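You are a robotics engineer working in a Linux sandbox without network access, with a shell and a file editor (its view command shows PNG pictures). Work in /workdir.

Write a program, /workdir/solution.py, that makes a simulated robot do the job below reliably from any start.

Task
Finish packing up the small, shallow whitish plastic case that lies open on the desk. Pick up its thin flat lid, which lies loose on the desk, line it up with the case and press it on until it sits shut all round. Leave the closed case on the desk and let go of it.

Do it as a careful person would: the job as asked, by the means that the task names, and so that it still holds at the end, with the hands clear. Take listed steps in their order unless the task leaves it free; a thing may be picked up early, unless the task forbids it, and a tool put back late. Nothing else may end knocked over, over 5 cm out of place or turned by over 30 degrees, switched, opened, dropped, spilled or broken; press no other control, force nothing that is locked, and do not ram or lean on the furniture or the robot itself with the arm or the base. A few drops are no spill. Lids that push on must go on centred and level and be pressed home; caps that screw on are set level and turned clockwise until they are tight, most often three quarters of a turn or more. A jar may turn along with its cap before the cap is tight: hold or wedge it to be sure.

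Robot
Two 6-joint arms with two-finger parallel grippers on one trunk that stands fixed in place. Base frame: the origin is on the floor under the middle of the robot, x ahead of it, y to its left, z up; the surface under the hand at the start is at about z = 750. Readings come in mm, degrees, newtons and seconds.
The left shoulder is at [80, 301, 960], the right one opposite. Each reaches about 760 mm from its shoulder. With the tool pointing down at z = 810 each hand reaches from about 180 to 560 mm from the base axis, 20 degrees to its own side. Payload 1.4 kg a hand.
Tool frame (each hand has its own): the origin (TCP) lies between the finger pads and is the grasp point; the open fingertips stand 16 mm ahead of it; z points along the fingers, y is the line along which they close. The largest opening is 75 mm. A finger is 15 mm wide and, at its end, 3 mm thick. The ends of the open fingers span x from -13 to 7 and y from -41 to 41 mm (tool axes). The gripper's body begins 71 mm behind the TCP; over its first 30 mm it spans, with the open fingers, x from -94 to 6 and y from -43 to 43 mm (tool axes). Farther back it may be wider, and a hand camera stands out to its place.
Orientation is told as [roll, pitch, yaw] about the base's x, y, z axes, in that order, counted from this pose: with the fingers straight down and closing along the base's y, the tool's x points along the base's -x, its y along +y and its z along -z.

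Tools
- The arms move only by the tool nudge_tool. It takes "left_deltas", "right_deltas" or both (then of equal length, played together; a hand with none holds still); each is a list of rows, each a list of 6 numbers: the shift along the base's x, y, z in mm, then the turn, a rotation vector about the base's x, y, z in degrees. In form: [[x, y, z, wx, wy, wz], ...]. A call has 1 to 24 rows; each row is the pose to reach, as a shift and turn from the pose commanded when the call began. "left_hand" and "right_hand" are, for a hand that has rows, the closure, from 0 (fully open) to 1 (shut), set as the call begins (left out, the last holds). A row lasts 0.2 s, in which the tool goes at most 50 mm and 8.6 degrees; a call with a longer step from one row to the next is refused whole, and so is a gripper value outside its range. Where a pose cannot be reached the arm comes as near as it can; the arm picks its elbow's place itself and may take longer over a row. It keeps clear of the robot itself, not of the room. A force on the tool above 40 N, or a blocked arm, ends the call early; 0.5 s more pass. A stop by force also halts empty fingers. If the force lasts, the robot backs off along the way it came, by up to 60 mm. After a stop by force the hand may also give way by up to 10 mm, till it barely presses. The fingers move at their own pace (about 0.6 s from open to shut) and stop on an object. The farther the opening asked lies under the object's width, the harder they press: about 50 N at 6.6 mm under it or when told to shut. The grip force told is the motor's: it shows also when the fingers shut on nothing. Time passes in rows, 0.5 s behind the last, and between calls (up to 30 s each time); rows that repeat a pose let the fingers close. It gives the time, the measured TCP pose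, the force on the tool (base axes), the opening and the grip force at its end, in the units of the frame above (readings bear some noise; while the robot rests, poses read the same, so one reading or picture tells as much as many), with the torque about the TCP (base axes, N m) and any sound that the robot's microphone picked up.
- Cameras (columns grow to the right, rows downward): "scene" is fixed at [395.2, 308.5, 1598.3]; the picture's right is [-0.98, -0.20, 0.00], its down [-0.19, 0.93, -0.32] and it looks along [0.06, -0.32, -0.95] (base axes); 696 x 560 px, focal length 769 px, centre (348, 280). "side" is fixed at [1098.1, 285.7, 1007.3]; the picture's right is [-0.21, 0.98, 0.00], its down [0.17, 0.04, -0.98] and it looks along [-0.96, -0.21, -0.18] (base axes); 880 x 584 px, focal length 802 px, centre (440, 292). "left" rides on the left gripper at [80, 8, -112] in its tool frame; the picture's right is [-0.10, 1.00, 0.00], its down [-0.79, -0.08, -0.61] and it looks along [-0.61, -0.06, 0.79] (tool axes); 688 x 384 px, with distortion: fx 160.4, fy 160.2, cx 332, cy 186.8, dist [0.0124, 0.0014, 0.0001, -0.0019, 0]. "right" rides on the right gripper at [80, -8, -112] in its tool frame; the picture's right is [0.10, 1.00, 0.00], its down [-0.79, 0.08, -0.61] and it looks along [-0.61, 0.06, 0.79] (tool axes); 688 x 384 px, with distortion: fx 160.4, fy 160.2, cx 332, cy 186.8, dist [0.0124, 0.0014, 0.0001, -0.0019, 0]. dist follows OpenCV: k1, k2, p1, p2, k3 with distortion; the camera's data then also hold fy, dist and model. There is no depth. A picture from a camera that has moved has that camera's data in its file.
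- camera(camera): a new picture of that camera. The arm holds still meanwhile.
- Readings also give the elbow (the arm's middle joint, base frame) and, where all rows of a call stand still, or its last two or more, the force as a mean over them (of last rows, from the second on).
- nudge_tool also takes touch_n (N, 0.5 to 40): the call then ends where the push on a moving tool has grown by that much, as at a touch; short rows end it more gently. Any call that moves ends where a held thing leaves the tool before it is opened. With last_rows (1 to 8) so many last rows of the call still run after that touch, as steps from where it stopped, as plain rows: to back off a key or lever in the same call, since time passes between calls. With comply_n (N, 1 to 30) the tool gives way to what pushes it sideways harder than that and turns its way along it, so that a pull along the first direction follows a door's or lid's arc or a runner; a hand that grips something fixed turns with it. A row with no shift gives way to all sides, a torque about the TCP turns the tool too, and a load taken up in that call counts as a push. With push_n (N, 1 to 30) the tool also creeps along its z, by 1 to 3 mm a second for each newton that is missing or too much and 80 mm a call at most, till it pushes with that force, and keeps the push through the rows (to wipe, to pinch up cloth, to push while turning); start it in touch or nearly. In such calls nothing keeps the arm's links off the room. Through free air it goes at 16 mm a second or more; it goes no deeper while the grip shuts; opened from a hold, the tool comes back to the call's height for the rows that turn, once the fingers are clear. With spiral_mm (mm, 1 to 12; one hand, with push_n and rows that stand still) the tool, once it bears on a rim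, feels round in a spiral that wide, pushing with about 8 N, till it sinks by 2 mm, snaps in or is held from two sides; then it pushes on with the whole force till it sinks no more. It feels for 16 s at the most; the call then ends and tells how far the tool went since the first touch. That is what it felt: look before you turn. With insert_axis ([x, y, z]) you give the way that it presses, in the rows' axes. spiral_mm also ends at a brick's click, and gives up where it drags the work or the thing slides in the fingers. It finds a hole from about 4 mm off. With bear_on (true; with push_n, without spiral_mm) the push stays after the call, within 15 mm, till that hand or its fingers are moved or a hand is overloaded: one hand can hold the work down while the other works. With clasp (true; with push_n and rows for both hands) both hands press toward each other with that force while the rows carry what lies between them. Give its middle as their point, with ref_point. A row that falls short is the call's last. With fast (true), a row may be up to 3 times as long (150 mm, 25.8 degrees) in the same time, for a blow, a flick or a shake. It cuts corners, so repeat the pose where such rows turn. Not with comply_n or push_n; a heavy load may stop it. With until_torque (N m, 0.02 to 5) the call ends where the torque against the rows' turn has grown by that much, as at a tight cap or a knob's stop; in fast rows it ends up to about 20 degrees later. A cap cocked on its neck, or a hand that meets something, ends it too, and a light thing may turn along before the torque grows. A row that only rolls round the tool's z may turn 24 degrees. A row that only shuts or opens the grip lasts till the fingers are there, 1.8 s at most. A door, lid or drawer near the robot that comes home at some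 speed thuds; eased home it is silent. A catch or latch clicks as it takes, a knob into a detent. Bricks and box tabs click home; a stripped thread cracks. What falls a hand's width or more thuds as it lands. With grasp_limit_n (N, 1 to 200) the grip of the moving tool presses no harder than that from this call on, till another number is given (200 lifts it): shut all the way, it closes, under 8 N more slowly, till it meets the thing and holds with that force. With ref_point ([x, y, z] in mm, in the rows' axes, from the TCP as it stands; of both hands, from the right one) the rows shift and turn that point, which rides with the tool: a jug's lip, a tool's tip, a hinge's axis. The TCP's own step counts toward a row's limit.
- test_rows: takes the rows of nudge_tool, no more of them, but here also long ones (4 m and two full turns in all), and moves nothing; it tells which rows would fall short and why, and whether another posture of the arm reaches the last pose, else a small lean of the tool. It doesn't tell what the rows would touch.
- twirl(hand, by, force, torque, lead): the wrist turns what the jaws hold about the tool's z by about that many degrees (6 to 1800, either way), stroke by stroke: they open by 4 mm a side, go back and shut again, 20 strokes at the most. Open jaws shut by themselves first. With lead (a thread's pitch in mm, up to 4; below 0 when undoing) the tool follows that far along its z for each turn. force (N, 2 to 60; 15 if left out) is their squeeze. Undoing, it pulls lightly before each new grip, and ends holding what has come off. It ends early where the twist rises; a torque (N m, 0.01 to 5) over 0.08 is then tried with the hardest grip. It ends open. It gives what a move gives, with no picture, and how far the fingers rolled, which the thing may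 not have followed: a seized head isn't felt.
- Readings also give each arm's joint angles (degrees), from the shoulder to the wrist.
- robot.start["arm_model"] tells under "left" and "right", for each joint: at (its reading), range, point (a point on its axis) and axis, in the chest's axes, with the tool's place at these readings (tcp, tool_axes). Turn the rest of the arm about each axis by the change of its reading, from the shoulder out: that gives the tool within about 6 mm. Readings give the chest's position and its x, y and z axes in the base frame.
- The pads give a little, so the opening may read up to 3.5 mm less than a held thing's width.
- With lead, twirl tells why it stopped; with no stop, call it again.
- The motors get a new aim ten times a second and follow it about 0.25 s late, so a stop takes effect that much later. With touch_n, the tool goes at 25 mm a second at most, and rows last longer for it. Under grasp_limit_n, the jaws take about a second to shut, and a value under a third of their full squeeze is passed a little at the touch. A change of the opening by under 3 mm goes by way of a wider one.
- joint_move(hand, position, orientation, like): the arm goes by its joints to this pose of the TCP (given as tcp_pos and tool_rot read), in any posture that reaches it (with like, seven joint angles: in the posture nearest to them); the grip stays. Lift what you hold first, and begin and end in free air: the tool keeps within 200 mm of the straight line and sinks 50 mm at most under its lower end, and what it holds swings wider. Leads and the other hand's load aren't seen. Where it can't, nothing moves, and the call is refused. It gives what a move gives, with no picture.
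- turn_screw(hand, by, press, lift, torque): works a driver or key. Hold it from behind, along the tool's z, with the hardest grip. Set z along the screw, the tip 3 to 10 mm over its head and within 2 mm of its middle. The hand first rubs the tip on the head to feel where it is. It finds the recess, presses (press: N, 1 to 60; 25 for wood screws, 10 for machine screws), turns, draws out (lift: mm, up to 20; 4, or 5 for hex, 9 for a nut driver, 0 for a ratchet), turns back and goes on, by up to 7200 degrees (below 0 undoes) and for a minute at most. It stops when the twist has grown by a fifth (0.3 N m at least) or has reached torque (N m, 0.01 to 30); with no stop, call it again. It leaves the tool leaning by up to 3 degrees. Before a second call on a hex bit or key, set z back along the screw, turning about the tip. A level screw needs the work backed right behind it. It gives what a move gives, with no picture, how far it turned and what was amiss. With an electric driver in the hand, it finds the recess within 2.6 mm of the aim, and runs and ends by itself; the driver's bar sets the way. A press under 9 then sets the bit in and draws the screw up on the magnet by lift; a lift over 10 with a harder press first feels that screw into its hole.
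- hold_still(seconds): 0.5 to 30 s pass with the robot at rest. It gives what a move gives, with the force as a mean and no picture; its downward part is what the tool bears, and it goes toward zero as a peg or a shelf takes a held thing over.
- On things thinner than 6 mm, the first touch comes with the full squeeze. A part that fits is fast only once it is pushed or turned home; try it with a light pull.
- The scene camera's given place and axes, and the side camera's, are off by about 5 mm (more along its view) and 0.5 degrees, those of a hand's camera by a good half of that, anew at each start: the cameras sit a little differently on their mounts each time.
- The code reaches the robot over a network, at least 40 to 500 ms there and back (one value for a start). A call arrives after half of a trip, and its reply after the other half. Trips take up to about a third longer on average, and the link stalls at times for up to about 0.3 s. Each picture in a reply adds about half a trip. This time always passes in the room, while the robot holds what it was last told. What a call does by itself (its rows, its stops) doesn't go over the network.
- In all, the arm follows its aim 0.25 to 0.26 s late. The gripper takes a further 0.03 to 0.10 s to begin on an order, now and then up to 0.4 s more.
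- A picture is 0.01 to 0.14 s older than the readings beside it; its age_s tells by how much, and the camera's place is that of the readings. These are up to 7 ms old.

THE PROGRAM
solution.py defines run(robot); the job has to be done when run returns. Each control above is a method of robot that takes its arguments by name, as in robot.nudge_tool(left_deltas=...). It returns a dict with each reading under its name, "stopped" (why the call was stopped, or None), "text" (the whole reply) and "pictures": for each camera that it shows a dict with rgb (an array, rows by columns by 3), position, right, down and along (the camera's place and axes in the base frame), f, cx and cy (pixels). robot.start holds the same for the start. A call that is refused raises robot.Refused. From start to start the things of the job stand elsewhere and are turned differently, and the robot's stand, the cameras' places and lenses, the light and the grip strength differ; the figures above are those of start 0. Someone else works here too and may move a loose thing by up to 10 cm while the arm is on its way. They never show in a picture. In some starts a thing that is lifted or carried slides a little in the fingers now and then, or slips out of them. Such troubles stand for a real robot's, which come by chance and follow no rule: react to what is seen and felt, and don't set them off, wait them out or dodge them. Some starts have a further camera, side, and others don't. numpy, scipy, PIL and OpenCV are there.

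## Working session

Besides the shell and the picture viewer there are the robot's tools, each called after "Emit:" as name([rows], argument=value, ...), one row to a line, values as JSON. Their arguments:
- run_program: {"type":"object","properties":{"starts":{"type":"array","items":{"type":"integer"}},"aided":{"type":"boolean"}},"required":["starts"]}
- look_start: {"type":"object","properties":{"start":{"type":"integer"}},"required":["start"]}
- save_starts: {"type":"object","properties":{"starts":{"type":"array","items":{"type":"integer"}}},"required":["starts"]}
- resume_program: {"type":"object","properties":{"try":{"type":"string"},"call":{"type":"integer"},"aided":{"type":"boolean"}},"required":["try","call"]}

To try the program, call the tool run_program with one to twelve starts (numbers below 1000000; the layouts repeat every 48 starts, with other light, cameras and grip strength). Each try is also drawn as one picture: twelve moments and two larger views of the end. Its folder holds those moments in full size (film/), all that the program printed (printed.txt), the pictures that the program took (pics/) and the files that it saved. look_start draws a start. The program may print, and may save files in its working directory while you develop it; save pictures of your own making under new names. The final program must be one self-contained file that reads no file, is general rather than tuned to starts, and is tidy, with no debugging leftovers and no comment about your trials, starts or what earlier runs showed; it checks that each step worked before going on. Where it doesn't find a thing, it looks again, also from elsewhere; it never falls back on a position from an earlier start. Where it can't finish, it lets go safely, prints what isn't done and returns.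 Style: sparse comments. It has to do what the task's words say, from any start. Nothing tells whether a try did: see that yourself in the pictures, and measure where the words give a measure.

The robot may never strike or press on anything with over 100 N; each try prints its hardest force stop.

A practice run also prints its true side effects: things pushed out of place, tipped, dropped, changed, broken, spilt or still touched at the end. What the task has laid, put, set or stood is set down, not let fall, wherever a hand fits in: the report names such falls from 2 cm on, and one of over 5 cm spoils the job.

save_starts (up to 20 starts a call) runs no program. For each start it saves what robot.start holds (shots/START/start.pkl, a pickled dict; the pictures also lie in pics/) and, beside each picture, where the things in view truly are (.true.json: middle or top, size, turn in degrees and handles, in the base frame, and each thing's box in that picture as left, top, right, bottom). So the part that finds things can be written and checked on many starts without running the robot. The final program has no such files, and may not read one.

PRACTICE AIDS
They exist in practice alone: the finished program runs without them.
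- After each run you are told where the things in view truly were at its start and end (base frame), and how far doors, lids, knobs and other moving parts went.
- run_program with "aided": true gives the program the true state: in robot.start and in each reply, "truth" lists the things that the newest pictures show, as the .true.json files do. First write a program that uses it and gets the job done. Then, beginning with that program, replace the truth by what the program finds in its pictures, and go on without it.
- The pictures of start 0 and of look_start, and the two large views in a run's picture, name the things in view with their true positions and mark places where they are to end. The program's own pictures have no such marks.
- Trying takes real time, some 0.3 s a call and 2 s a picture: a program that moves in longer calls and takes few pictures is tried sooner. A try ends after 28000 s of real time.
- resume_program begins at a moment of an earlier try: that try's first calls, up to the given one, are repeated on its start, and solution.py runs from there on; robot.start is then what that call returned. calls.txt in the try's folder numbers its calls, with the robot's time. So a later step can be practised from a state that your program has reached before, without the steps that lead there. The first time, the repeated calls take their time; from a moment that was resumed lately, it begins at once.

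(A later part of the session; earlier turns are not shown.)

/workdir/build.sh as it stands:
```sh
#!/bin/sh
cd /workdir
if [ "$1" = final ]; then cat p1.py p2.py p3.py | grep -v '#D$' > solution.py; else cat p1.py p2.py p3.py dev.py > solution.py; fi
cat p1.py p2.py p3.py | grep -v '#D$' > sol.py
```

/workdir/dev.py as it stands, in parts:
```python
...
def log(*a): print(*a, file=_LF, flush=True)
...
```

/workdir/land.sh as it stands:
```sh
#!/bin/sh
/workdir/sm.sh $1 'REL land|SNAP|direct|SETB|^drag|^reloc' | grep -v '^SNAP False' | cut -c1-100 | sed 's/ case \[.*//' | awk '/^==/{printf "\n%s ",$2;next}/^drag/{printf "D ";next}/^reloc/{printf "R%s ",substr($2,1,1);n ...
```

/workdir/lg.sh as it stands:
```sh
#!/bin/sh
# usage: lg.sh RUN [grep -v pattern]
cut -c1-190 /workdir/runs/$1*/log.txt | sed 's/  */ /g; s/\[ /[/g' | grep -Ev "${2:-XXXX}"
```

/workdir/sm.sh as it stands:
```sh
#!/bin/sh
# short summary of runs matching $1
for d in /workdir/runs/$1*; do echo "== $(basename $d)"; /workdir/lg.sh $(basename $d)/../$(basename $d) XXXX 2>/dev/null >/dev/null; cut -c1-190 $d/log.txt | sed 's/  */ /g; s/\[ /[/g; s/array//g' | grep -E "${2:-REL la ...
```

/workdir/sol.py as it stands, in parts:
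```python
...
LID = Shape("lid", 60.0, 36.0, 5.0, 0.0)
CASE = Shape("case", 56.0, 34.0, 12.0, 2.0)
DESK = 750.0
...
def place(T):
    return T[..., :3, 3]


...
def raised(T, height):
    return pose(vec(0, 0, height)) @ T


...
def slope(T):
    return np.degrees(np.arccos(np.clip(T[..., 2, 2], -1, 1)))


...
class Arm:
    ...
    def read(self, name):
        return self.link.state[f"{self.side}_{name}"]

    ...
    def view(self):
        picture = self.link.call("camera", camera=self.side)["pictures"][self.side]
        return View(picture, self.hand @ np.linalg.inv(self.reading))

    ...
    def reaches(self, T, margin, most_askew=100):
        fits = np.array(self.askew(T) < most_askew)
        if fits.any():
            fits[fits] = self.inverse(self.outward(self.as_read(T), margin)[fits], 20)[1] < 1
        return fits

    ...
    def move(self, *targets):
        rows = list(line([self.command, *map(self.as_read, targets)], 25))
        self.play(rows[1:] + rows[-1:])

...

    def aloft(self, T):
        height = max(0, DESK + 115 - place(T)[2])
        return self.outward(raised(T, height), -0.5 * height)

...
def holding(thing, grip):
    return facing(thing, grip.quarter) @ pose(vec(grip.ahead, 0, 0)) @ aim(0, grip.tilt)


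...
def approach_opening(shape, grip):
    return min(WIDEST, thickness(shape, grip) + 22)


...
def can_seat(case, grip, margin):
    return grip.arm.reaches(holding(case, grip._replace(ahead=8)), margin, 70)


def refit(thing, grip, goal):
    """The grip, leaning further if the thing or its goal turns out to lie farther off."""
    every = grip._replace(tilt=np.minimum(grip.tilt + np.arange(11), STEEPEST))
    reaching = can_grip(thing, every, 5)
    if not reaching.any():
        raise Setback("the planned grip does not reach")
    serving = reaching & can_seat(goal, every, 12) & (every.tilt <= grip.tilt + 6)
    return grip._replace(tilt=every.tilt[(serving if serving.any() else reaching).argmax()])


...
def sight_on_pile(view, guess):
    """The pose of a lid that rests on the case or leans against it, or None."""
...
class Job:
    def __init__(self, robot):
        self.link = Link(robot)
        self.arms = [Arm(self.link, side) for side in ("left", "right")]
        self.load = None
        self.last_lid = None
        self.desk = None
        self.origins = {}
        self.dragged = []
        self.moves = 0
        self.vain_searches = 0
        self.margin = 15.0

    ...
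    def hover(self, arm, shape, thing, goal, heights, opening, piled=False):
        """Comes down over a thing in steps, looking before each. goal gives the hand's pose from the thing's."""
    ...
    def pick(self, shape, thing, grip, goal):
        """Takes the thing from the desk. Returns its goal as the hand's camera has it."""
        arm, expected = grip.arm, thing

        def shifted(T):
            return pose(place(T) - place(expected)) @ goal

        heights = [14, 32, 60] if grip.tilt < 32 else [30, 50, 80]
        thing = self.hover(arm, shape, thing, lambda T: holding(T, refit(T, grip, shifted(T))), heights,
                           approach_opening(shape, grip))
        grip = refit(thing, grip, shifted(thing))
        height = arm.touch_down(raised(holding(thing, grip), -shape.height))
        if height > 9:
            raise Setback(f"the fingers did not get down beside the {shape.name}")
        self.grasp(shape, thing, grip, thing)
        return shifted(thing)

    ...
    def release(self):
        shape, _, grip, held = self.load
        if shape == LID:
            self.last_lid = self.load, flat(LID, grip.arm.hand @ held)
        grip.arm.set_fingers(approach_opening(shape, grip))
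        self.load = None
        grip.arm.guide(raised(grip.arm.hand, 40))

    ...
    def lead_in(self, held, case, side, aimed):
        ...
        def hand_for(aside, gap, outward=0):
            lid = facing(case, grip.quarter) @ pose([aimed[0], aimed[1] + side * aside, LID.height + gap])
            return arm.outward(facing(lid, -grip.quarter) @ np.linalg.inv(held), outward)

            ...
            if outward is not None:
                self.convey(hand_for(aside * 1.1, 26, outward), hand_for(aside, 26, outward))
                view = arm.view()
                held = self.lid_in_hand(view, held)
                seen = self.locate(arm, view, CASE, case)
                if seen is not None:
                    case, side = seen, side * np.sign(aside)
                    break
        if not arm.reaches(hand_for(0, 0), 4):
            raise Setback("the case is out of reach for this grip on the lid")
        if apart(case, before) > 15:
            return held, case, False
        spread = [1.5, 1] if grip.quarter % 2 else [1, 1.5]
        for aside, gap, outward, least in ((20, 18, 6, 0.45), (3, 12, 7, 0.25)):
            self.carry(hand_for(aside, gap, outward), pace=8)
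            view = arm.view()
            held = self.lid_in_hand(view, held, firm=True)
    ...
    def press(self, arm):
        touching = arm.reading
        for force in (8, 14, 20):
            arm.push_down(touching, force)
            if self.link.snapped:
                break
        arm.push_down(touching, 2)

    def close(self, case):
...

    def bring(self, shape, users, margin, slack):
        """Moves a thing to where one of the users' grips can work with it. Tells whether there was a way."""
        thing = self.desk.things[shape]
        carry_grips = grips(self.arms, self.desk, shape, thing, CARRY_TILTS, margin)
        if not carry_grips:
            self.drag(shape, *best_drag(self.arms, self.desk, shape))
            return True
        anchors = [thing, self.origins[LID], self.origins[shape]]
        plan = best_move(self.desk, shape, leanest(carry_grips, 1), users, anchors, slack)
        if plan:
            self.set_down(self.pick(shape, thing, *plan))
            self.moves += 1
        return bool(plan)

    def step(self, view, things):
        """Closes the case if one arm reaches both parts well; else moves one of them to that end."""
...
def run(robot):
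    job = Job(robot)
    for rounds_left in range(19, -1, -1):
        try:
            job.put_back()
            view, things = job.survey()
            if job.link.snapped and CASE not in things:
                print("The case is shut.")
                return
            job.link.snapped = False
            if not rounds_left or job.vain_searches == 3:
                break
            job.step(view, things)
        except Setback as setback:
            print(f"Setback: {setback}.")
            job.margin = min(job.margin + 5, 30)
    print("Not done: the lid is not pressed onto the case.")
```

```bash
cd /workdir && cp p1.py bak/p1_ctx4.py && cp p2.py bak/p2_ctx4.py && cp p3.py bak/p3_ctx4.py && python3 - <<'E'
import re
s=open('p3.py').read()
def rep(a,b):
    global s
    assert s.count(a)==1,(a,s.count(a))
    s=s.replace(a,b)
rep('''def refit(thing, grip, goal):''','''def refit(thing, grip, goal, margin):''')
rep('''    serving = reaching & can_seat(goal, every, 12) & (every.tilt <= grip.tilt + 6)
    return grip._replace(tilt=every.tilt[(serving if serving.any() else reaching).argmax()])
''','''    serving = sum(can_seat(goal, every, m) for m in (margin / 2, margin)) * (every.tilt <= grip.tilt + 7)
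    return grip._replace(tilt=every.tilt[(reaching * (1 + serving)).argmax()])
''')
rep('''        heights = [14, 32, 60] if grip.tilt < 32 else [30, 50, 80]
        thing = self.hover(arm, shape, thing, lambda T: holding(T, refit(T, grip, shifted(T))), heights,
                           approach_opening(shape, grip))
        grip = refit(thing, grip, shifted(thing))
''','''        def fitted(T):
            return refit(T, grip, shifted(T), 12 if shape.wall else 22)

        heights = [14, 32, 60] if grip.tilt < 32 else [30, 50, 80]
        thing = self.hover(arm, shape, thing, lambda T: holding(T, fitted(T)), heights, approach_opening(shape, grip))
        grip = fitted(thing)
''')
rep('''        if not arm.reaches(hand_for(0, 0), 4):''','''        if not arm.reaches(hand_for(0, 0), 9):''')
rep('''                if self.link.snapped:
                    return self.release()
''','''                if self.link.snapped:
                    self.release()
                    return self.inspect(arm, raised(case, LID.height))
''')
rep('''    def bring(self, shape''','''    def inspect(self, arm, expected):
        """Checks that the lid stays level on top of the case, and draws the hand clear."""
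        lid = sight_on_pile(arm.view(), expected)
        log("FINAL", [(x["centre"], x["yaw"], x["tilt"]) for x in self.link.state.get("truth", []) if "case" in x["name"]])  #D
        arm.move(arm.aloft(arm.hand, 170))
        if lid is not None and slope(lid) < 8 and place(lid)[2] > DESK + CASE.height - 2:
            self.shut = self.link.snapped

    def bring(self, shape''')
rep('''        self.load = None
        self.last_lid = None
''','''        self.shut = False
        self.load = None
        self.last_lid = None
''')
rep('''            if job.link.snapped and CASE not in things:
                print("The case is shut.")
                return
            job.link.snapped = False
            if not rounds_left or job.vain_searches == 3:
                break
            job.step(view, things)
''','''            job.shut = job.link.snapped and CASE not in things
            job.link.snapped = False
            if rounds_left and not job.shut:
                job.step(view, things)
''')
rep('''            job.margin = min(job.margin + 5, 30)
    print("Not done: the lid is not pressed onto the case.")
''','''            job.margin = min(job.margin + 5, 30)
        if job.shut or job.vain_searches == 3:
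            break
    print("The case is shut." if job.shut else "Not done: the lid is not pressed onto the case.")
''')
open('p3.py','w').write(s)
s=open('p2.py').read()
rep('''    def aloft(self, T):
        height = max(0, DESK + 115 - place(T)[2])
''','''    def aloft(self, T, level=115):
        height = max(0, DESK + level - place(T)[2])
''')
open('p2.py','w').write(s)
E
./build.sh dev && python3 -m pyflakes sol.py 2>/dev/null; python3 -c "import sol"
```

```text
(no output)
```

Emit:
run_program(starts=[19,21,22,23,24,25,27,28,33,35,36,37], aided=true)

```text
start 19: the program ran to its end; ended at 98 s after 48 calls; force stops 0; side effects: none; picture: runs/042_start19/film.png
truly, at the start (base frame, mm): small plastic case middle [593.0, 156.0, 756.0], turned 60.0 degrees; plastic case lid middle [438.0, -85.0, 752.0], turned -135.0 degrees; pen middle [537.0, -255.0, 755.0], turned -65.0 degrees; stubby screwdriver middle [594.0, -184.0, 766.0], turned -25.0 degrees; right control key middle [673.0, -312.0, 775.0], slid to -0.0 (shut 0.0, open 4.0); menu key middle [688.0, -293.0, 775.0], slid to -0.0 (shut 0.0, open 4.0)
truly, at the end (base frame, mm): small plastic case middle [418.0, 9.0, 756.0], turned 83.0 degrees; plastic case lid middle [418.0, 9.0, 763.0], turned -97.0 degrees; stubby screwdriver middle [594.0, -184.0, 766.0], turned -25.0 degrees; pen middle [537.0, -255.0, 755.0], turned -65.0 degrees; function key middle [703.0, -274.0, 775.0], slid to -0.0 (shut 0.0, open 4.0); menu key middle [688.0, -293.0, 775.0], slid to -0.0 (shut 0.0, open 4.0); right alt key middle [717.0, -255.0, 775.0], slid to -0.0 (shut 0.0, open 4.0); right control key middle [673.0, -312.0, 775.0], slid to -0.0 (shut 0.0, open 4.0)
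truly, parts that move: right control key slides from 0 (shut) to 4 (open) mm: -0 at the start, -0 to -0 on the way, -0 at the end; menu key slides from 0 (shut) to 4 (open) mm: -0 at the start, -0 to -0 on the way, -0 at the end; left control key slides from 0 (shut) to 4 (open) mm: -0 at the start, -0 to -0 on the way, -0 at the end; system key slides from 0 (shut) to 4 (open) mm: -0 at the start, -0 to -0 on the way, -0 at the end; left alt key slides from 0 (shut) to 4 (open) mm: -0 at the start, -0 to -0 on the way, -0 at the end; left shift key slides from 0 (shut) to 4 (open) mm: -0 at the start, -0 to -0 on the way, -0 at the end; z key slides from 0 (shut) to 4 (open) mm: -0 at the start, -0 to -0 on the way, -0 at the end; x key slides from 0 (shut) to 4 (open) mm: -0 at the start, -0 to -0 on the way, -0 at the end
The case is shut.

start 21: the program ran to its end; ended at 102 s after 49 calls; force stops 0; side effects: none; picture: runs/042_start21/film.png
truly, at the start (base frame, mm): small plastic case middle [605.0, 269.0, 756.0], turned 8.0 degrees; plastic case lid middle [474.0, 21.0, 752.0], turned -135.0 degrees; pen middle [573.0, -148.0, 755.0], turned -65.0 degrees; stubby screwdriver middle [629.0, -78.0, 766.0], turned -25.0 degrees; right control key middle [709.0, -205.0, 775.0], slid to -0.0 (shut 0.0, open 4.0); menu key middle [723.0, -187.0, 775.0], slid to -0.0 (shut 0.0, open 4.0)
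truly, at the end (base frame, mm): small plastic case middle [483.0, 112.0, 756.0], turned -20.0 degrees; plastic case lid middle [483.0, 112.0, 763.0], turned 161.0 degrees; kitchen scale middle [283.0, -523.0, 759.0], turned -135.0 degrees; kitchen scale tare button middle [183.0, -501.0, 769.0], slid to -0.0 (shut 0.0, open 2.0); dock copy button middle [433.0, -631.0, 802.0], slid to -0.0 (shut 0.0, open 2.0); cereal bowl middle [530.0, -474.0, 784.0], turned -135.0 degrees; drive dock middle [481.0, -622.0, 776.0], turned -135.0 degrees; stubby screwdriver middle [629.0, -78.0, 766.0], turned -25.0 degrees; pen middle [573.0, -148.0, 755.0], turned -65.0 degrees; computer mouse middle [651.0, -325.0, 769.0], turned -129.0 degrees
truly, parts that move: right control key slides from 0 (shut) to 4 (open) mm: -0 at the start, -0 to -0 on the way, -0 at the end; menu key slides from 0 (shut) to 4 (open) mm: -0 at the start, -0 to -0 on the way, -0 at the end; dock copy button slides from 0 (shut) to 2 (open) mm: -0 at the start, -0 to -0 on the way, -0 at the end; dock power button slides from 0 (shut) to 2 (open) mm: -0 at the start, -0 to -0 on the way, -0 at the end; left control key slides from 0 (shut) to 4 (open) mm: -0 at the start, -0 to -0 on the way, -0 at the end; system key slides from 0 (shut) to 4 (open) mm: -0 at the start, -0 to -0 on the way, -0 at the end; left alt key slides from 0 (shut) to 4 (open) mm: -0 at the start, -0 to -0 on the way, -0 at the end; left shift key slides from 0 (shut) to 4 (open) mm: -0 at the start, -0 to -0 on the way, -0 at the end
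The case is shut.

start 22: the program ran to its end; ended at 111 s after 49 calls; force stops 0; side effects: none; picture: runs/042_start22/film.png
truly, at the start (base frame, mm): small plastic case middle [468.0, 218.0, 756.0], turned -126.0 degrees; plastic case lid middle [438.0, -14.0, 752.0], turned -135.0 degrees; pen middle [537.0, -184.0, 755.0], turned -65.0 degrees; stubby screwdriver middle [594.0, -113.0, 766.0], turned -25.0 degrees
truly, at the end (base frame, mm): small plastic case middle [368.0, 55.0, 756.0], turned -133.0 degrees; plastic case lid middle [368.0, 55.0, 763.0], turned -133.0 degrees; stubby screwdriver middle [594.0, -113.0, 766.0], turned -25.0 degrees; pen middle [537.0, -184.0, 755.0], turned -65.0 degrees
truly, parts that move: dock power button slides from 0 (shut) to 2 (open) mm: -0 at the start, -0 to -0 on the way, -0 at the end; kitchen scale tare button slides from 0 (shut) to 2 (open) mm: -0 at the start, -0 to -0 on the way, -0 at the end; menu key slides from 0 (shut) to 4 (open) mm: -0 at the start, -0 to -0 on the way, -0 at the end; function key slides from 0 (shut) to 4 (open) mm: -0 at the start, -0 to -0 on the way, -0 at the end; right control key slides from 0 (shut) to 4 (open) mm: -0 at the start, -0 to -0 on the way, -0 at the end; right alt key slides from 0 (shut) to 4 (open) mm: -0 at the start, -0 to -0 on the way, -0 at the end; space key slides from 0 (shut) to 4 (open) mm: -0 at the start, -0 to -0 on the way, -0 at the end; slash key slides from 0 (shut) to 4 (open) mm: -0 at the start, -0 to -0 on the way, -0 at the end
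The case is shut.

start 23: the program ran to its end; ended at 121 s after 54 calls; force stops 0; side effects: none; picture: runs/042_start23/film.png
truly, at the start (base frame, mm): small plastic case middle [558.0, 113.0, 756.0], turned 61.0 degrees; plastic case lid middle [438.0, -85.0, 752.0], turned -135.0 degrees; pen middle [537.0, -254.0, 755.0], turned -65.0 degrees; stubby screwdriver middle [594.0, -184.0, 766.0], turned -25.0 degrees
truly, at the end (base frame, mm): small plastic case middle [486.0, -16.0, 756.0], turned 33.0 degrees; plastic case lid middle [486.0, -16.0, 763.0], turned -148.0 degrees; stubby screwdriver middle [594.0, -184.0, 766.0], turned -25.0 degrees; pen middle [537.0, -254.0, 755.0], turned -65.0 degrees; right alt key middle [717.0, -255.0, 775.0], slid to -0.0 (shut 0.0, open 4.0); function key middle [703.0, -274.0, 775.0], slid to -0.0 (shut 0.0, open 4.0); menu key middle [688.0, -293.0, 775.0], slid to -0.0 (shut 0.0, open 4.0); right control key middle [673.0, -311.0, 775.0], slid to -0.0 (shut 0.0, open 4.0); space key middle [761.0, -199.0, 775.0], slid to -0.0 (shut 0.0, open 4.0); full stop key middle [731.0, -269.0, 775.0], slid to -0.0 (shut 0.0, open 4.0); slash key middle [719.0, -284.0, 775.0], slid to -0.0 (shut 0.0, open 4.0); comma key middle [742.0, -254.0, 775.0], slid to -0.0 (shut 0.0, open 4.0); right shift key middle [697.0, -312.0, 776.0], slid to -0.0 (shut 0.0, open 4.0); m key middle [754.0, -239.0, 775.0], slid to -0.0 (shut 0.0, open 4.0); n key middle [766.0, -224.0, 775.0], slid to -0.0 (shut 0.0, open 4.0); b key middle [777.0, -209.0, 775.0], slid to -0.0 (shut 0.0, open 4.0)
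truly, parts that move: dock power button slides from 0 (shut) to 2 (open) mm: -0 at the start, -0 to -0 on the way, -0 at the end; dock copy button slides from 0 (shut) to 2 (open) mm: -0 at the start, -0 to -0 on the way, -0 at the end; left control key slides from 0 (shut) to 4 (open) mm: -0 at the start, -0 to -0 on the way, -0 at the end; system key slides from 0 (shut) to 4 (open) mm: -0 at the start, -0 to -0 on the way, -0 at the end; left alt key slides from 0 (shut) to 4 (open) mm: -0 at the start, -0 to -0 on the way, -0 at the end; space key slides from 0 (shut) to 4 (open) mm: -0 at the start, -0 to -0 on the way, -0 at the end; left shift key slides from 0 (shut) to 4 (open) mm: -0 at the start, -0 to -0 on the way, -0 at the end; z key slides from 0 (shut) to 4 (open) mm: -0 at the start, -0 to -0 on the way, -0 at the end
Setback: the case is not where it was.
The case is shut.

start 24: the program ran to its end; ended at 123 s after 59 calls; force stops 0; side effects: none; picture: runs/042_start24/film.png
truly, at the start (base frame, mm): small plastic case middle [682.0, 137.0, 756.0], turned 98.0 degrees; plastic case lid middle [509.0, -14.0, 752.0], turned -135.0 degrees; pen middle [608.0, -184.0, 755.0], turned -65.0 degrees
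truly, at the end (base frame, mm): small plastic case middle [450.0, 45.0, 756.0], turned 42.0 degrees; plastic case lid middle [450.0, 45.0, 763.0], turned -139.0 degrees; stubby screwdriver middle [665.0, -113.0, 766.0], turned -25.0 degrees; pen middle [608.0, -184.0, 755.0], turned -65.0 degrees; right control key middle [744.0, -241.0, 775.0], slid to -0.0 (shut 0.0, open 4.0); menu key middle [759.0, -222.0, 775.0], slid to -0.0 (shut 0.0, open 4.0)
truly, parts that move: kitchen scale tare button slides from 0 (shut) to 2 (open) mm: -0 at the start, -0 to -0 on the way, -0 at the end; dock copy button slides from 0 (shut) to 2 (open) mm: -0 at the start, -0 to -0 on the way, -0 at the end; dock power button slides from 0 (shut) to 2 (open) mm: -0 at the start, -0 to -0 on the way, -0 at the end; backspace key slides from 0 (shut) to 4 (open) mm: -0 at the start, -0 to -0 on the way, -0 at the end; left control key slides from 0 (shut) to 4 (open) mm: -0 at the start, -0 to -0 on the way, -0 at the end; system key slides from 0 (shut) to 4 (open) mm: -0 at the start, -0 to -0 on the way, -0 at the end; left alt key slides from 0 (shut) to 4 (open) mm: -0 at the start, -0 to -0 on the way, -0 at the end; left shift key slides from 0 (shut) to 4 (open) mm: -0 at the start, -0 to -0 on the way, -0 at the end
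Setback: the case is not where it was.
The case is shut.

start 25: the program ran to its end; ended at 112 s after 49 calls; force stops 0; side effects: none; picture: runs/042_start25/film.png
truly, at the start (base frame, mm): small plastic case middle [513.0, 47.0, 756.0], turned 156.0 degrees; plastic case lid middle [474.0, -49.0, 752.0], turned -135.0 degrees; pen middle [573.0, -219.0, 755.0], turned -65.0 degrees; stubby screwdriver middle [629.0, -148.0, 766.0], turned -25.0 degrees
truly, at the end (base frame, mm): small plastic case middle [393.0, -29.0, 756.0], turned -159.0 degrees; plastic case lid middle [393.0, -29.0, 763.0], turned -159.0 degrees; pen middle [573.0, -219.0, 755.0], turned -65.0 degrees; stubby screwdriver middle [629.0, -148.0, 766.0], turned -25.0 degrees; right control key middle [709.0, -276.0, 775.0], slid to -0.0 (shut 0.0, open 4.0); menu key middle [723.0, -258.0, 775.0], slid to -0.0 (shut 0.0, open 4.0)
truly, parts that move: kitchen scale tare button slides from 0 (shut) to 2 (open) mm: -0 at the start, -0 to -0 on the way, -0 at the end; dock power button slides from 0 (shut) to 2 (open) mm: -0 at the start, -0 to -0 on the way, -0 at the end; dock copy button slides from 0 (shut) to 2 (open) mm: -0 at the start, -0 to -0 on the way, -0 at the end; space key slides from 0 (shut) to 4 (open) mm: -0 at the start, -0 to -0 on the way, -0 at the end; right alt key slides from 0 (shut) to 4 (open) mm: -0 at the start, -0 to -0 on the way, -0 at the end; left alt key slides from 0 (shut) to 4 (open) mm: -0 at the start, -0 to -0 on the way, -0 at the end; function key slides from 0 (shut) to 4 (open) mm: -0 at the start, -0 to -0 on the way, -0 at the end; system key slides from 0 (shut) to 4 (open) mm: -0 at the start, -0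 to -0 on the way, -0 at the end
The case is shut.

start 27: the program ran to its end; ended at 126 s after 65 calls; force stops 0; side effects: none; picture: runs/042_start27/film.png
truly, at the start (base frame, mm): small plastic case middle [533.0, 259.0, 756.0], turned 109.0 degrees; plastic case lid middle [474.0, 21.0, 752.0], turned -135.0 degrees; pen middle [573.0, -148.0, 755.0], turned -65.0 degrees; stubby screwdriver middle [629.0, -78.0, 766.0], turned -25.0 degrees
truly, at the end (base frame, mm): small plastic case middle [404.0, 83.0, 756.0], turned 47.0 degrees; plastic case lid middle [404.0, 83.0, 763.0], turned -134.0 degrees; stubby screwdriver middle [629.0, -78.0, 766.0], turned -25.0 degrees; pen middle [573.0, -148.0, 755.0], turned -65.0 degrees
truly, parts that move: kitchen scale tare button slides from 0 (shut) to 2 (open) mm: -0 at the start, -0 to -0 on the way, -0 at the end; dock copy button slides from 0 (shut) to 2 (open) mm: -0 at the start, -0 to -0 on the way, -0 at the end; dock power button slides from 0 (shut) to 2 (open) mm: -0 at the start, -0 to -0 on the way, -0 at the end; left control key slides from 0 (shut) to 4 (open) mm: -0 at the start, -0 to -0 on the way, -0 at the end; system key slides from 0 (shut) to 4 (open) mm: -0 at the start, -0 to -0 on the way, -0 at the end; left alt key slides from 0 (shut) to 4 (open) mm: -0 at the start, -0 to -0 on the way, -0 at the end; space key slides from 0 (shut) to 4 (open) mm: -0 at the start, -0 to -0 on the way, -0 at the end; left shift key slides from 0 (shut) to 4 (open) mm: -0 at the start, -0 to -0 on the way, -0 at the end
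The case is shut.

start 28: the program ran to its end; ended at 94 s after 49 calls; force stops 0; side effects: none; picture: runs/042_start28/film.png
truly, at the start (base frame, mm): small plastic case middle [547.0, 91.0, 756.0], turned 152.0 degrees; plastic case lid middle [509.0, -85.0, 752.0], turned -135.0 degrees; pen middle [608.0, -255.0, 755.0], turned -65.0 degrees; stubby screwdriver middle [665.0, -184.0, 766.0], turned -25.0 degrees; right control key middle [744.0, -312.0, 775.0], slid to -0.0 (shut 0.0, open 4.0); menu key middle [759.0, -293.0, 775.0], slid to -0.0 (shut 0.0, open 4.0)
truly, at the end (base frame, mm): small plastic case middle [455.0, -15.0, 756.0], turned 174.0 degrees; plastic case lid middle [455.0, -15.0, 763.0], turned 171.0 degrees; stubby screwdriver middle [665.0, -184.0, 766.0], turned -25.0 degrees; pen middle [608.0, -255.0, 755.0], turned -65.0 degrees
truly, parts that move: right control key slides from 0 (shut) to 4 (open) mm: -0 at the start, -0 to -0 on the way, -0 at the end; menu key slides from 0 (shut) to 4 (open) mm: -0 at the start, -0 to -0 on the way, -0 at the end; dock power button slides from 0 (shut) to 2 (open) mm: -0 at the start, -0 to -0 on the way, -0 at the end; space key slides from 0 (shut) to 4 (open) mm: -0 at the start, -0 to -0 on the way, -0 at the end; left control key slides from 0 (shut) to 4 (open) mm: -0 at the start, -0 to -0 on the way, -0 at the end; right alt key slides from 0 (shut) to 4 (open) mm: -0 at the start, -0 to -0 on the way, -0 at the end; function key slides from 0 (shut) to 4 (open) mm: -0 at the start, -0 to -0 on the way, -0 at the end; slash key slides from 0 (shut) to 4 (open) mm: -0 at the start, -0 to -0 on the way, -0 at the end
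The case is shut.

start 33: the program ran to its end; ended at 101 s after 49 calls; force stops 0; side effects: none; picture: runs/042_start33/film.png
truly, at the start (base frame, mm): small plastic case middle [560.0, 133.0, 756.0], turned -69.0 degrees; plastic case lid middle [474.0, -49.0, 752.0], turned -135.0 degrees; pen middle [573.0, -219.0, 755.0], turned -65.0 degrees; stubby screwdriver middle [629.0, -148.0, 766.0], turned -25.0 degrees; function key middle [738.0, -239.0, 775.0], slid to -0.0 (shut 0.0, open 4.0); right shift key middle [732.0, -277.0, 776.0], slid to -0.0 (shut 0.0, open 4.0); computer mouse middle [651.0, -396.0, 769.0], turned -129.0 degrees; right alt key middle [752.0, -220.0, 775.0], slid to -0.0 (shut 0.0, open 4.0); slash key middle [754.0, -249.0, 775.0], slid to -0.0 (shut 0.0, open 4.0); full stop key middle [766.0, -234.0, 775.0], slid to -0.0 (shut 0.0, open 4.0); enter key middle [744.0, -292.0, 776.0], slid to -0.0 (shut 0.0, open 4.0); comma key middle [778.0, -219.0, 775.0], slid to -0.0 (shut 0.0, open 4.0); quote key middle [763.0, -268.0, 776.0], slid to -0.0 (shut 0.0, open 4.0); semicolon key middle [775.0, -253.0, 776.0], slid to -0.0 (shut 0.0, open 4.0); m key middle [789.0, -204.0, 775.0], slid to -0.0 (shut 0.0, open 4.0); space key middle [796.0, -164.0, 775.0], slid to -0.0 (shut 0.0, open 4.0)
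truly, at the end (base frame, mm): small plastic case middle [404.0, -5.0, 756.0], turned -142.0 degrees; plastic case lid middle [404.0, -5.0, 763.0], turned -140.0 degrees; stubby screwdriver middle [629.0, -148.0, 766.0], turned -25.0 degrees; pen middle [573.0, -219.0, 755.0], turned -65.0 degrees; right control key middle [709.0, -276.0, 775.0], slid to -0.0 (shut 0.0, open 4.0); menu key middle [723.0, -258.0, 775.0], slid to -0.0 (shut 0.0, open 4.0)
truly, parts that move: function key slides from 0 (shut) to 4 (open) mm: -0 at the start, -0 to -0 on the way, -0 at the end; right shift key slides from 0 (shut) to 4 (open) mm: -0 at the start, -0 to -0 on the way, -0 at the end; right alt key slides from 0 (shut) to 4 (open) mm: -0 at the start, -0 to -0 on the way, -0 at the end; slash key slides from 0 (shut) to 4 (open) mm: -0 at the start, -0 to -0 on the way, -0 at the end; full stop key slides from 0 (shut) to 4 (open) mm: -0 at the start, -0 to -0 on the way, -0 at the end; enter key slides from 0 (shut) to 4 (open) mm: -0 at the start, -0 to -0 on the way, -0 at the end; comma key slides from 0 (shut) to 4 (open) mm: -0 at the start, -0 to -0 on the way, -0 at the end; quote key slides from 0 (shut) to 4 (open) mm: -0 at the start, -0 to -0 on the way, -0 at the end
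The case is shut.

start 35: the program ran to its end; ended at 98 s after 49 calls; force stops 0; side effects: none; picture: runs/042_start35/film.png
truly, at the start (base frame, mm): small plastic case middle [602.0, 134.0, 756.0], turned 147.0 degrees; plastic case lid middle [474.0, 21.0, 752.0], turned -135.0 degrees; pen middle [573.0, -148.0, 755.0], turned -65.0 degrees; stubby screwdriver middle [629.0, -78.0, 766.0], turned -25.0 degrees
truly, at the end (base frame, mm): small plastic case middle [399.0, 69.0, 756.0], turned -151.0 degrees; plastic case lid middle [399.0, 69.0, 763.0], turned -152.0 degrees; pen middle [573.0, -148.0, 755.0], turned -65.0 degrees; stubby screwdriver middle [629.0, -78.0, 766.0], turned -25.0 degrees; right control key middle [709.0, -205.0, 775.0], slid to -0.0 (shut 0.0, open 4.0)
truly, parts that move: kitchen scale tare button slides from 0 (shut) to 2 (open) mm: -0 at the start, -0 to -0 on the way, -0 at the end; dock copy button slides from 0 (shut) to 2 (open) mm: -0 at the start, -0 to -0 on the way, -0 at the end; dock power button slides from 0 (shut) to 2 (open) mm: -0 at the start, -0 to -0 on the way, -0 at the end; space key slides from 0 (shut) to 4 (open) mm: -0 at the start, -0 to -0 on the way, -0 at the end; right alt key slides from 0 (shut) to 4 (open) mm: -0 at the start, -0 to -0 on the way, -0 at the end; function key slides from 0 (shut) to 4 (open) mm: -0 at the start, -0 to -0 on the way, -0 at the end; comma key slides from 0 (shut) to 4 (open) mm: -0 at the start, -0 to -0 on the way, -0 at the end; full stop key slides from 0 (shut) to 4 (open) mm: -0 at the start, -0 to -0 on the way, -0 at the end
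The case is shut.

start 36: the program ran to its end; ended at 112 s after 50 calls; force stops 0; side effects: none; picture: runs/042_start36/film.png
truly, at the start (base frame, mm): small plastic case middle [519.0, 107.0, 756.0], turned -165.0 degrees; plastic case lid middle [509.0, -85.0, 752.0], turned -135.0 degrees; pen middle [608.0, -255.0, 755.0], turned -65.0 degrees; stubby screwdriver middle [665.0, -184.0, 766.0], turned -25.0 degrees; right control key middle [744.0, -312.0, 775.0], slid to -0.0 (shut 0.0, open 4.0); menu key middle [759.0, -293.0, 775.0], slid to -0.0 (shut 0.0, open 4.0); computer mouse middle [686.0, -431.0, 769.0], turned -129.0 degrees
truly, at the end (base frame, mm): small plastic case middle [454.0, -2.0, 756.0], turned -144.0 degrees; plastic case lid middle [454.0, -2.0, 763.0], turned -145.0 degrees; stubby screwdriver middle [665.0, -184.0, 766.0], turned -25.0 degrees; pen middle [608.0, -255.0, 755.0], turned -65.0 degrees
truly, parts that move: right control key slides from 0 (shut) to 4 (open) mm: -0 at the start, -0 to -0 on the way, -0 at the end; menu key slides from 0 (shut) to 4 (open) mm: -0 at the start, -0 to -0 on the way, -0 at the end; dock power button slides from 0 (shut) to 2 (open) mm: -0 at the start, -0 to -0 on the way, -0 at the end; dock copy button slides from 0 (shut) to 2 (open) mm: -0 at the start, -0 to -0 on the way, -0 at the end; system key slides from 0 (shut) to 4 (open) mm: -0 at the start, -0 to -0 on the way, -0 at the end; left control key slides from 0 (shut) to 4 (open) mm: -0 at the start, -0 to -0 on the way, -0 at the end; left alt key slides from 0 (shut) to 4 (open) mm: -0 at the start, -0 to -0 on the way, -0 at the end; x key slides from 0 (shut) to 4 (open) mm: -0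 at the start, -0 to -0 on the way, -0 at the end
The case is shut.

start 37: the program ran to its end; ended at 106 s after 63 calls; force stops 0; side effects: none; picture: runs/042_start37/film.png
truly, at the start (base frame, mm): small plastic case middle [532.0, -14.0, 756.0], turned 168.0 degrees; plastic case lid middle [438.0, -85.0, 752.0], turned -135.0 degrees; pen middle [537.0, -255.0, 755.0], turned -65.0 degrees; stubby screwdriver middle [594.0, -184.0, 766.0], turned -25.0 degrees
truly, at the end (base frame, mm): small plastic case middle [531.0, -15.0, 756.0], turned 169.0 degrees; plastic case lid middle [531.0, -15.0, 763.0], turned 170.0 degrees; stubby screwdriver middle [594.0, -184.0, 766.0], turned -25.0 degrees; pen middle [537.0, -255.0, 755.0], turned -65.0 degrees; right alt key middle [717.0, -255.0, 775.0], slid to -0.0 (shut 0.0, open 4.0); function key middle [703.0, -274.0, 775.0], slid to -0.0 (shut 0.0, open 4.0); space key middle [761.0, -199.0, 775.0], slid to -0.0 (shut 0.0, open 4.0); menu key middle [688.0, -293.0, 775.0], slid to -0.0 (shut 0.0, open 4.0); right control key middle [673.0, -312.0, 775.0], slid to -0.0 (shut 0.0, open 4.0); comma key middle [742.0, -254.0, 775.0], slid to -0.0 (shut 0.0, open 4.0); full stop key middle [731.0, -269.0, 775.0], slid to -0.0 (shut 0.0, open 4.0); slash key middle [719.0, -284.0, 775.0], slid to -0.0 (shut 0.0, open 4.0); left alt key middle [805.0, -143.0, 775.0], slid to -0.0 (shut 0.0, open 4.0); right shift key middle [697.0, -312.0, 776.0], slid to -0.0 (shut 0.0, open 4.0); system key middle [819.0, -124.0, 775.0], slid to -0.0 (shut 0.0, open 4.0); l key middle [751.0, -273.0, 776.0], slid to -0.0 (shut 0.0, open 4.0)
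truly, parts that move: kitchen scale tare button slides from 0 (shut) to 2 (open) mm: -0 at the start, -0 to -0 on the way, -0 at the end; dock power button slides from 0 (shut) to 2 (open) mm: -0 at the start, -0 to -0 on the way, -0 at the end; dock copy button slides from 0 (shut) to 2 (open) mm: -0 at the start, -0 to -0 on the way, -0 at the end; right control key slides from 0 (shut) to 4 (open) mm: -0 at the start, -0 to -0 on the way, -0 at the end; space key slides from 0 (shut) to 4 (open) mm: -0 at the start, -0 to -0 on the way, -0 at the end; left alt key slides from 0 (shut) to 4 (open) mm: -0 at the start, -0 to -0 on the way, -0 at the end; menu key slides from 0 (shut) to 4 (open) mm: -0 at the start, -0 to -0 on the way, -0 at the end; function key slides from 0 (shut) to 4 (open) mm: -0 at the start, -0 to -0 on the way, -0 at the end
The case is shut.
```

```bash
cd /workdir && ./land.sh 042; ./sm.sh 042 'sight pile|FINAL|!!' | cut -c1-150; cut -c1-200 runs/042_start28/log.txt | sed 's/  */ /g; s/\[ /[/g; s/array//g' | tail -28
```

```text
042_start19 Rc right[0.6. |  [-0.5 1.3 -0.8] T [-0. 0. 0.5]  S8
042_start21 Rc left[0.6. |  [-1.5 -1.2 -2.5] T [0. -0. 0.5]  S14
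042_start22 Rc right[0.6. |  [-0.5 -0.4 -1.3] T [-0. 0. -0.5]  S14
042_start23 Rc X Rc right[0.12. |  [-0.8 -0.6 -2. ] T [-0. -0. -1.5]  S8
042_start24 Rc X Rc right[0.18. |  [-2.1 -0.9 -1.5] T [-0. -0. 0.5]  S14
042_start25 Rc right[0.6. |  [-0.1 0.2 0.7] T [-0. 0. -0.5]  S14
042_start27 Rc right[0.14. |  [0.5 0.5 1. ] T [3.5 0.7 0.5] |  [-3. -1. 0.6] T [0. -0. -0.5]  S14
042_start28 Rc right[0.10. |  [-0.4 -2.3 -0.9] T [-0. -0. 0.5]  S14
042_start33 Rc right[0.6. |  [-1.3 0.1 -1.6] T [-1.4 -0.1 0.5]  S14
042_start35 Rc right[0.14. |  [-1. -1.4 0.4] T [-0. -0. -0.5]  S14
042_start36 Rc right[0.8. |  [-0.9 -0.4 -0.7] T [-0. -0. -0.5]  S14
042_start37 right[0.22. |  [-2.2 -0. -2.2] T [-6. -0.8 0.5] |  [0. -1.2 -1.9] T [-2.9 -1.3 0.5] |  [3.8 -0.4 -2.1] T [-0. 0. 0.5]  S14

== 042_start19
 sight pile 1.0 [419. 2.3 766.6] [0.8 0.4 84.5]
FINAL [([418.0, 9.0, 756.0], 83.0, 0), ([418.0, 9.0, 763.0], -97.0, 0)]
== 042_start21
 sight pile 1.0 [483.6 112.7 764.8] [0.4 -5.3 -22.1]
FINAL [([483.0, 112.0, 756.0], -20.0, 0), ([483.0, 112.0, 763.0], 161.0, 0)]
== 042_start22
 sight pile 1.0 [376.4 41.6 766.1] [-0.4 -0. 44.2]
FINAL [([368.0, 55.0, 756.0], -133.0, 0), ([368.0, 55.0, 763.0], -133.0, 0)]
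== 042_start23
 sight pile 1.0 [486.3 -18.7 766.5] [0.1 0.3 35.1]
FINAL [([486.0, -16.0, 756.0], 33.0, 0), ([486.0, -16.0, 763.0], -148.0, 0)]
== 042_start24
 sight pile 1.0 [445.5 49.9 765.2] [0.2 0.1 37.2]
FINAL [([450.0, 45.0, 756.0], 42.0, 0), ([450.0, 45.0, 763.0], -139.0, 0)]
== 042_start25
 sight pile 1.0 [396. -35. 768.9] [-0.4 0. 22.7]
FINAL [([393.0, -29.0, 756.0], -159.0, 0), ([393.0, -29.0, 763.0], -159.0, 0)]
== 042_start27
 sight pile 1.0 [398.5 81.9 770. ] [-1.2 0.2 43.5]
FINAL [([404.0, 83.0, 756.0], 47.0, 0), ([404.0, 83.0, 763.0], -134.0, 0)]
== 042_start28
 sight pile 1.0 [453.2 -28.9 767.3] [-0.8 -0.1 -9.6]
FINAL [([455.0, -15.0, 756.0], 174.0, 0), ([455.0, -15.0, 763.0], 171.0, 0)]
== 042_start33
 sight pile 1.0 [406.8 -1.1 766. ] [-0.1 -0.3 41.7]
FINAL [([404.0, -5.0, 756.0], -142.0, 0), ([404.0, -5.0, 763.0], -140.0, 0)]
== 042_start35
 sight pile 1.0 [397.1 62.2 769. ] [-1.6 0.7 26.7]
FINAL [([399.0, 69.0, 756.0], -151.0, 0), ([399.0, 69.0, 763.0], -152.0, 0)]
== 042_start36
 sight pile 1.0 [453.2 -4.4 768.5] [-0.7 0.4 35.9]
FINAL [([454.0, -2.0, 756.0], -144.0, 0), ([454.0, -2.0, 763.0], -145.0, 0)]
== 042_start37
 sight pile 0.98 [531.5 -18.1 765.3] [-1.4 -0.7 -6. ]
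FINAL [([531.0, -15.0, 756.0], 169.0, 0), ([531.0, -15.0, 763.0], 170.0, 0)]
 [pic 9 right t76.1]
 held q 0.86 0.91 [-0.3 -0.2 0.1 0.2 0.1 0.8]
 case q 0.92 [0.6 -0.5 0.1 0. 0. 0.2]
 REL hover [1.5 -17. 18.6] [-0.2 0.2 0.7] TRUE [1. -17.1 19.5] yaw 0 tilt 2 case [456 -13 756]
 r t78.2 [457.7 -19.7 774.1] lag [0.3 -1.3 5.1 0.4 -0.1 0.3] Fz -0.2 op 35.4
 [pic 10 right t78.2]
 held q 0.95 0.95 [-0.1 -0. 0. 0.2 0.1 0.2]
 case q 0.91 [0. -0. 0. -0. 0. 0.6]
 REL hover [3.2 -0. 12.5] [-0.1 0.5 -0.3] TRUE [3.1 -0.5 13.5] yaw 0 tilt 3 case [456 -13 756]
 r t80.4 [453.7 -20.2 764.4] lag [-2.2 -3.1 -5.7 -0.3 0.9 -0. ] Fz -0.5 op 35.4
 [pic 11 right t80.4]
 REL low [-0.6 -1.2 2.8] [-0.1 0.1 -0.2] TRUE [-0.8 -1.2 3.5] yaw 0 tilt 2 case [456 -13 756]
 r t81.8 [453.7 -21.4 760.7] lag [4.7 1.4 17.5 0.7 -0.9 -0.4] Fz 5.3 op 35.4
 [pic 12 right t81.8]
 REL land [-0.4 -2.3 -0.9] [-0.5 0. 0.1] TRUE [-0. -0. 0.5] yaw -3 tilt 1 case [455 -14 756]
 r t83.8 [455.1 -22.8 760. ] lag [10.3 8.2 26.1 2.3 -2.1 -0.1] Fz 8.6 op 35.4
 !! ['heard: snap']
 r t85.7 [454.7 -23.3 758.4] lag [17.5 15.5 44. 4. -3.6 0. ] Fz 13.8 op 35.4
SNAP True 14
 r t87.5 [454.3 -22.1 760.1] lag [2.7 1.6 6.2 0.3 -0.4 0.1] Fz 2.8 op 35.4
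 [pic 13 right t87.5]
 REL after [0.3 -2.8 -1.5] [-0.8 0. 0.2] TRUE [-0. -0. -1.5] yaw -3 tilt 1 case [455 -15 757]
 r t89.0 [454.5 -22.6 760.1] lag [2.9 1.2 6.2 0.3 -0.3 -0. ] Fz 0.5 op 58.3
 r t91.1 [452.6 -23.5 797.1] lag [-3.4 -2.7 -10.5 -0.6 1. 0.1] Fz -1.7 op 58.3
 [pic 14 right t91.1]
 sight pile 1.0 [453.2 -28.9 767.3] [-0.8 -0.1 -9.6]
FINAL [([455.0, -15.0, 756.0], 174.0, 0), ([455.0, -15.0, 763.0], 171.0, 0)]
 r t94.3 [405.4 -55.9 914.1] lag [3. 3. -5.9 -0. 0. 0. ] Fz 1.0 op 58.3
```

```bash
cd /workdir && python3 -c "
import random
random.seed(5)
L=list(range(38)); random.shuffle(L)
S=[l+48*random.randrange(10,20000) for l in L]
print(S[:12],S[12:24],S[24:36],[s%48 for s in S],sep='\n')"
```

```text
[261338, 262357, 455508, 493780, 313315, 848619, 322569, 286196, 310138, 603250, 470402, 34389]
[568584, 653063, 261518, 229667, 415400, 102925, 522438, 474432, 949081, 922386, 5790, 937889]
[531948, 104311, 488000, 559403, 481903, 756629, 497164, 291075, 757359, 743741, 277489, 90129]
[26, 37, 36, 4, 19, 27, 9, 20, 10, 34, 2, 21, 24, 23, 14, 35, 8, 13, 6, 0, 25, 18, 30, 17, 12, 7, 32, 11, 31, 5, 28, 3, 15, 29, 1, 33, 22, 16]
```

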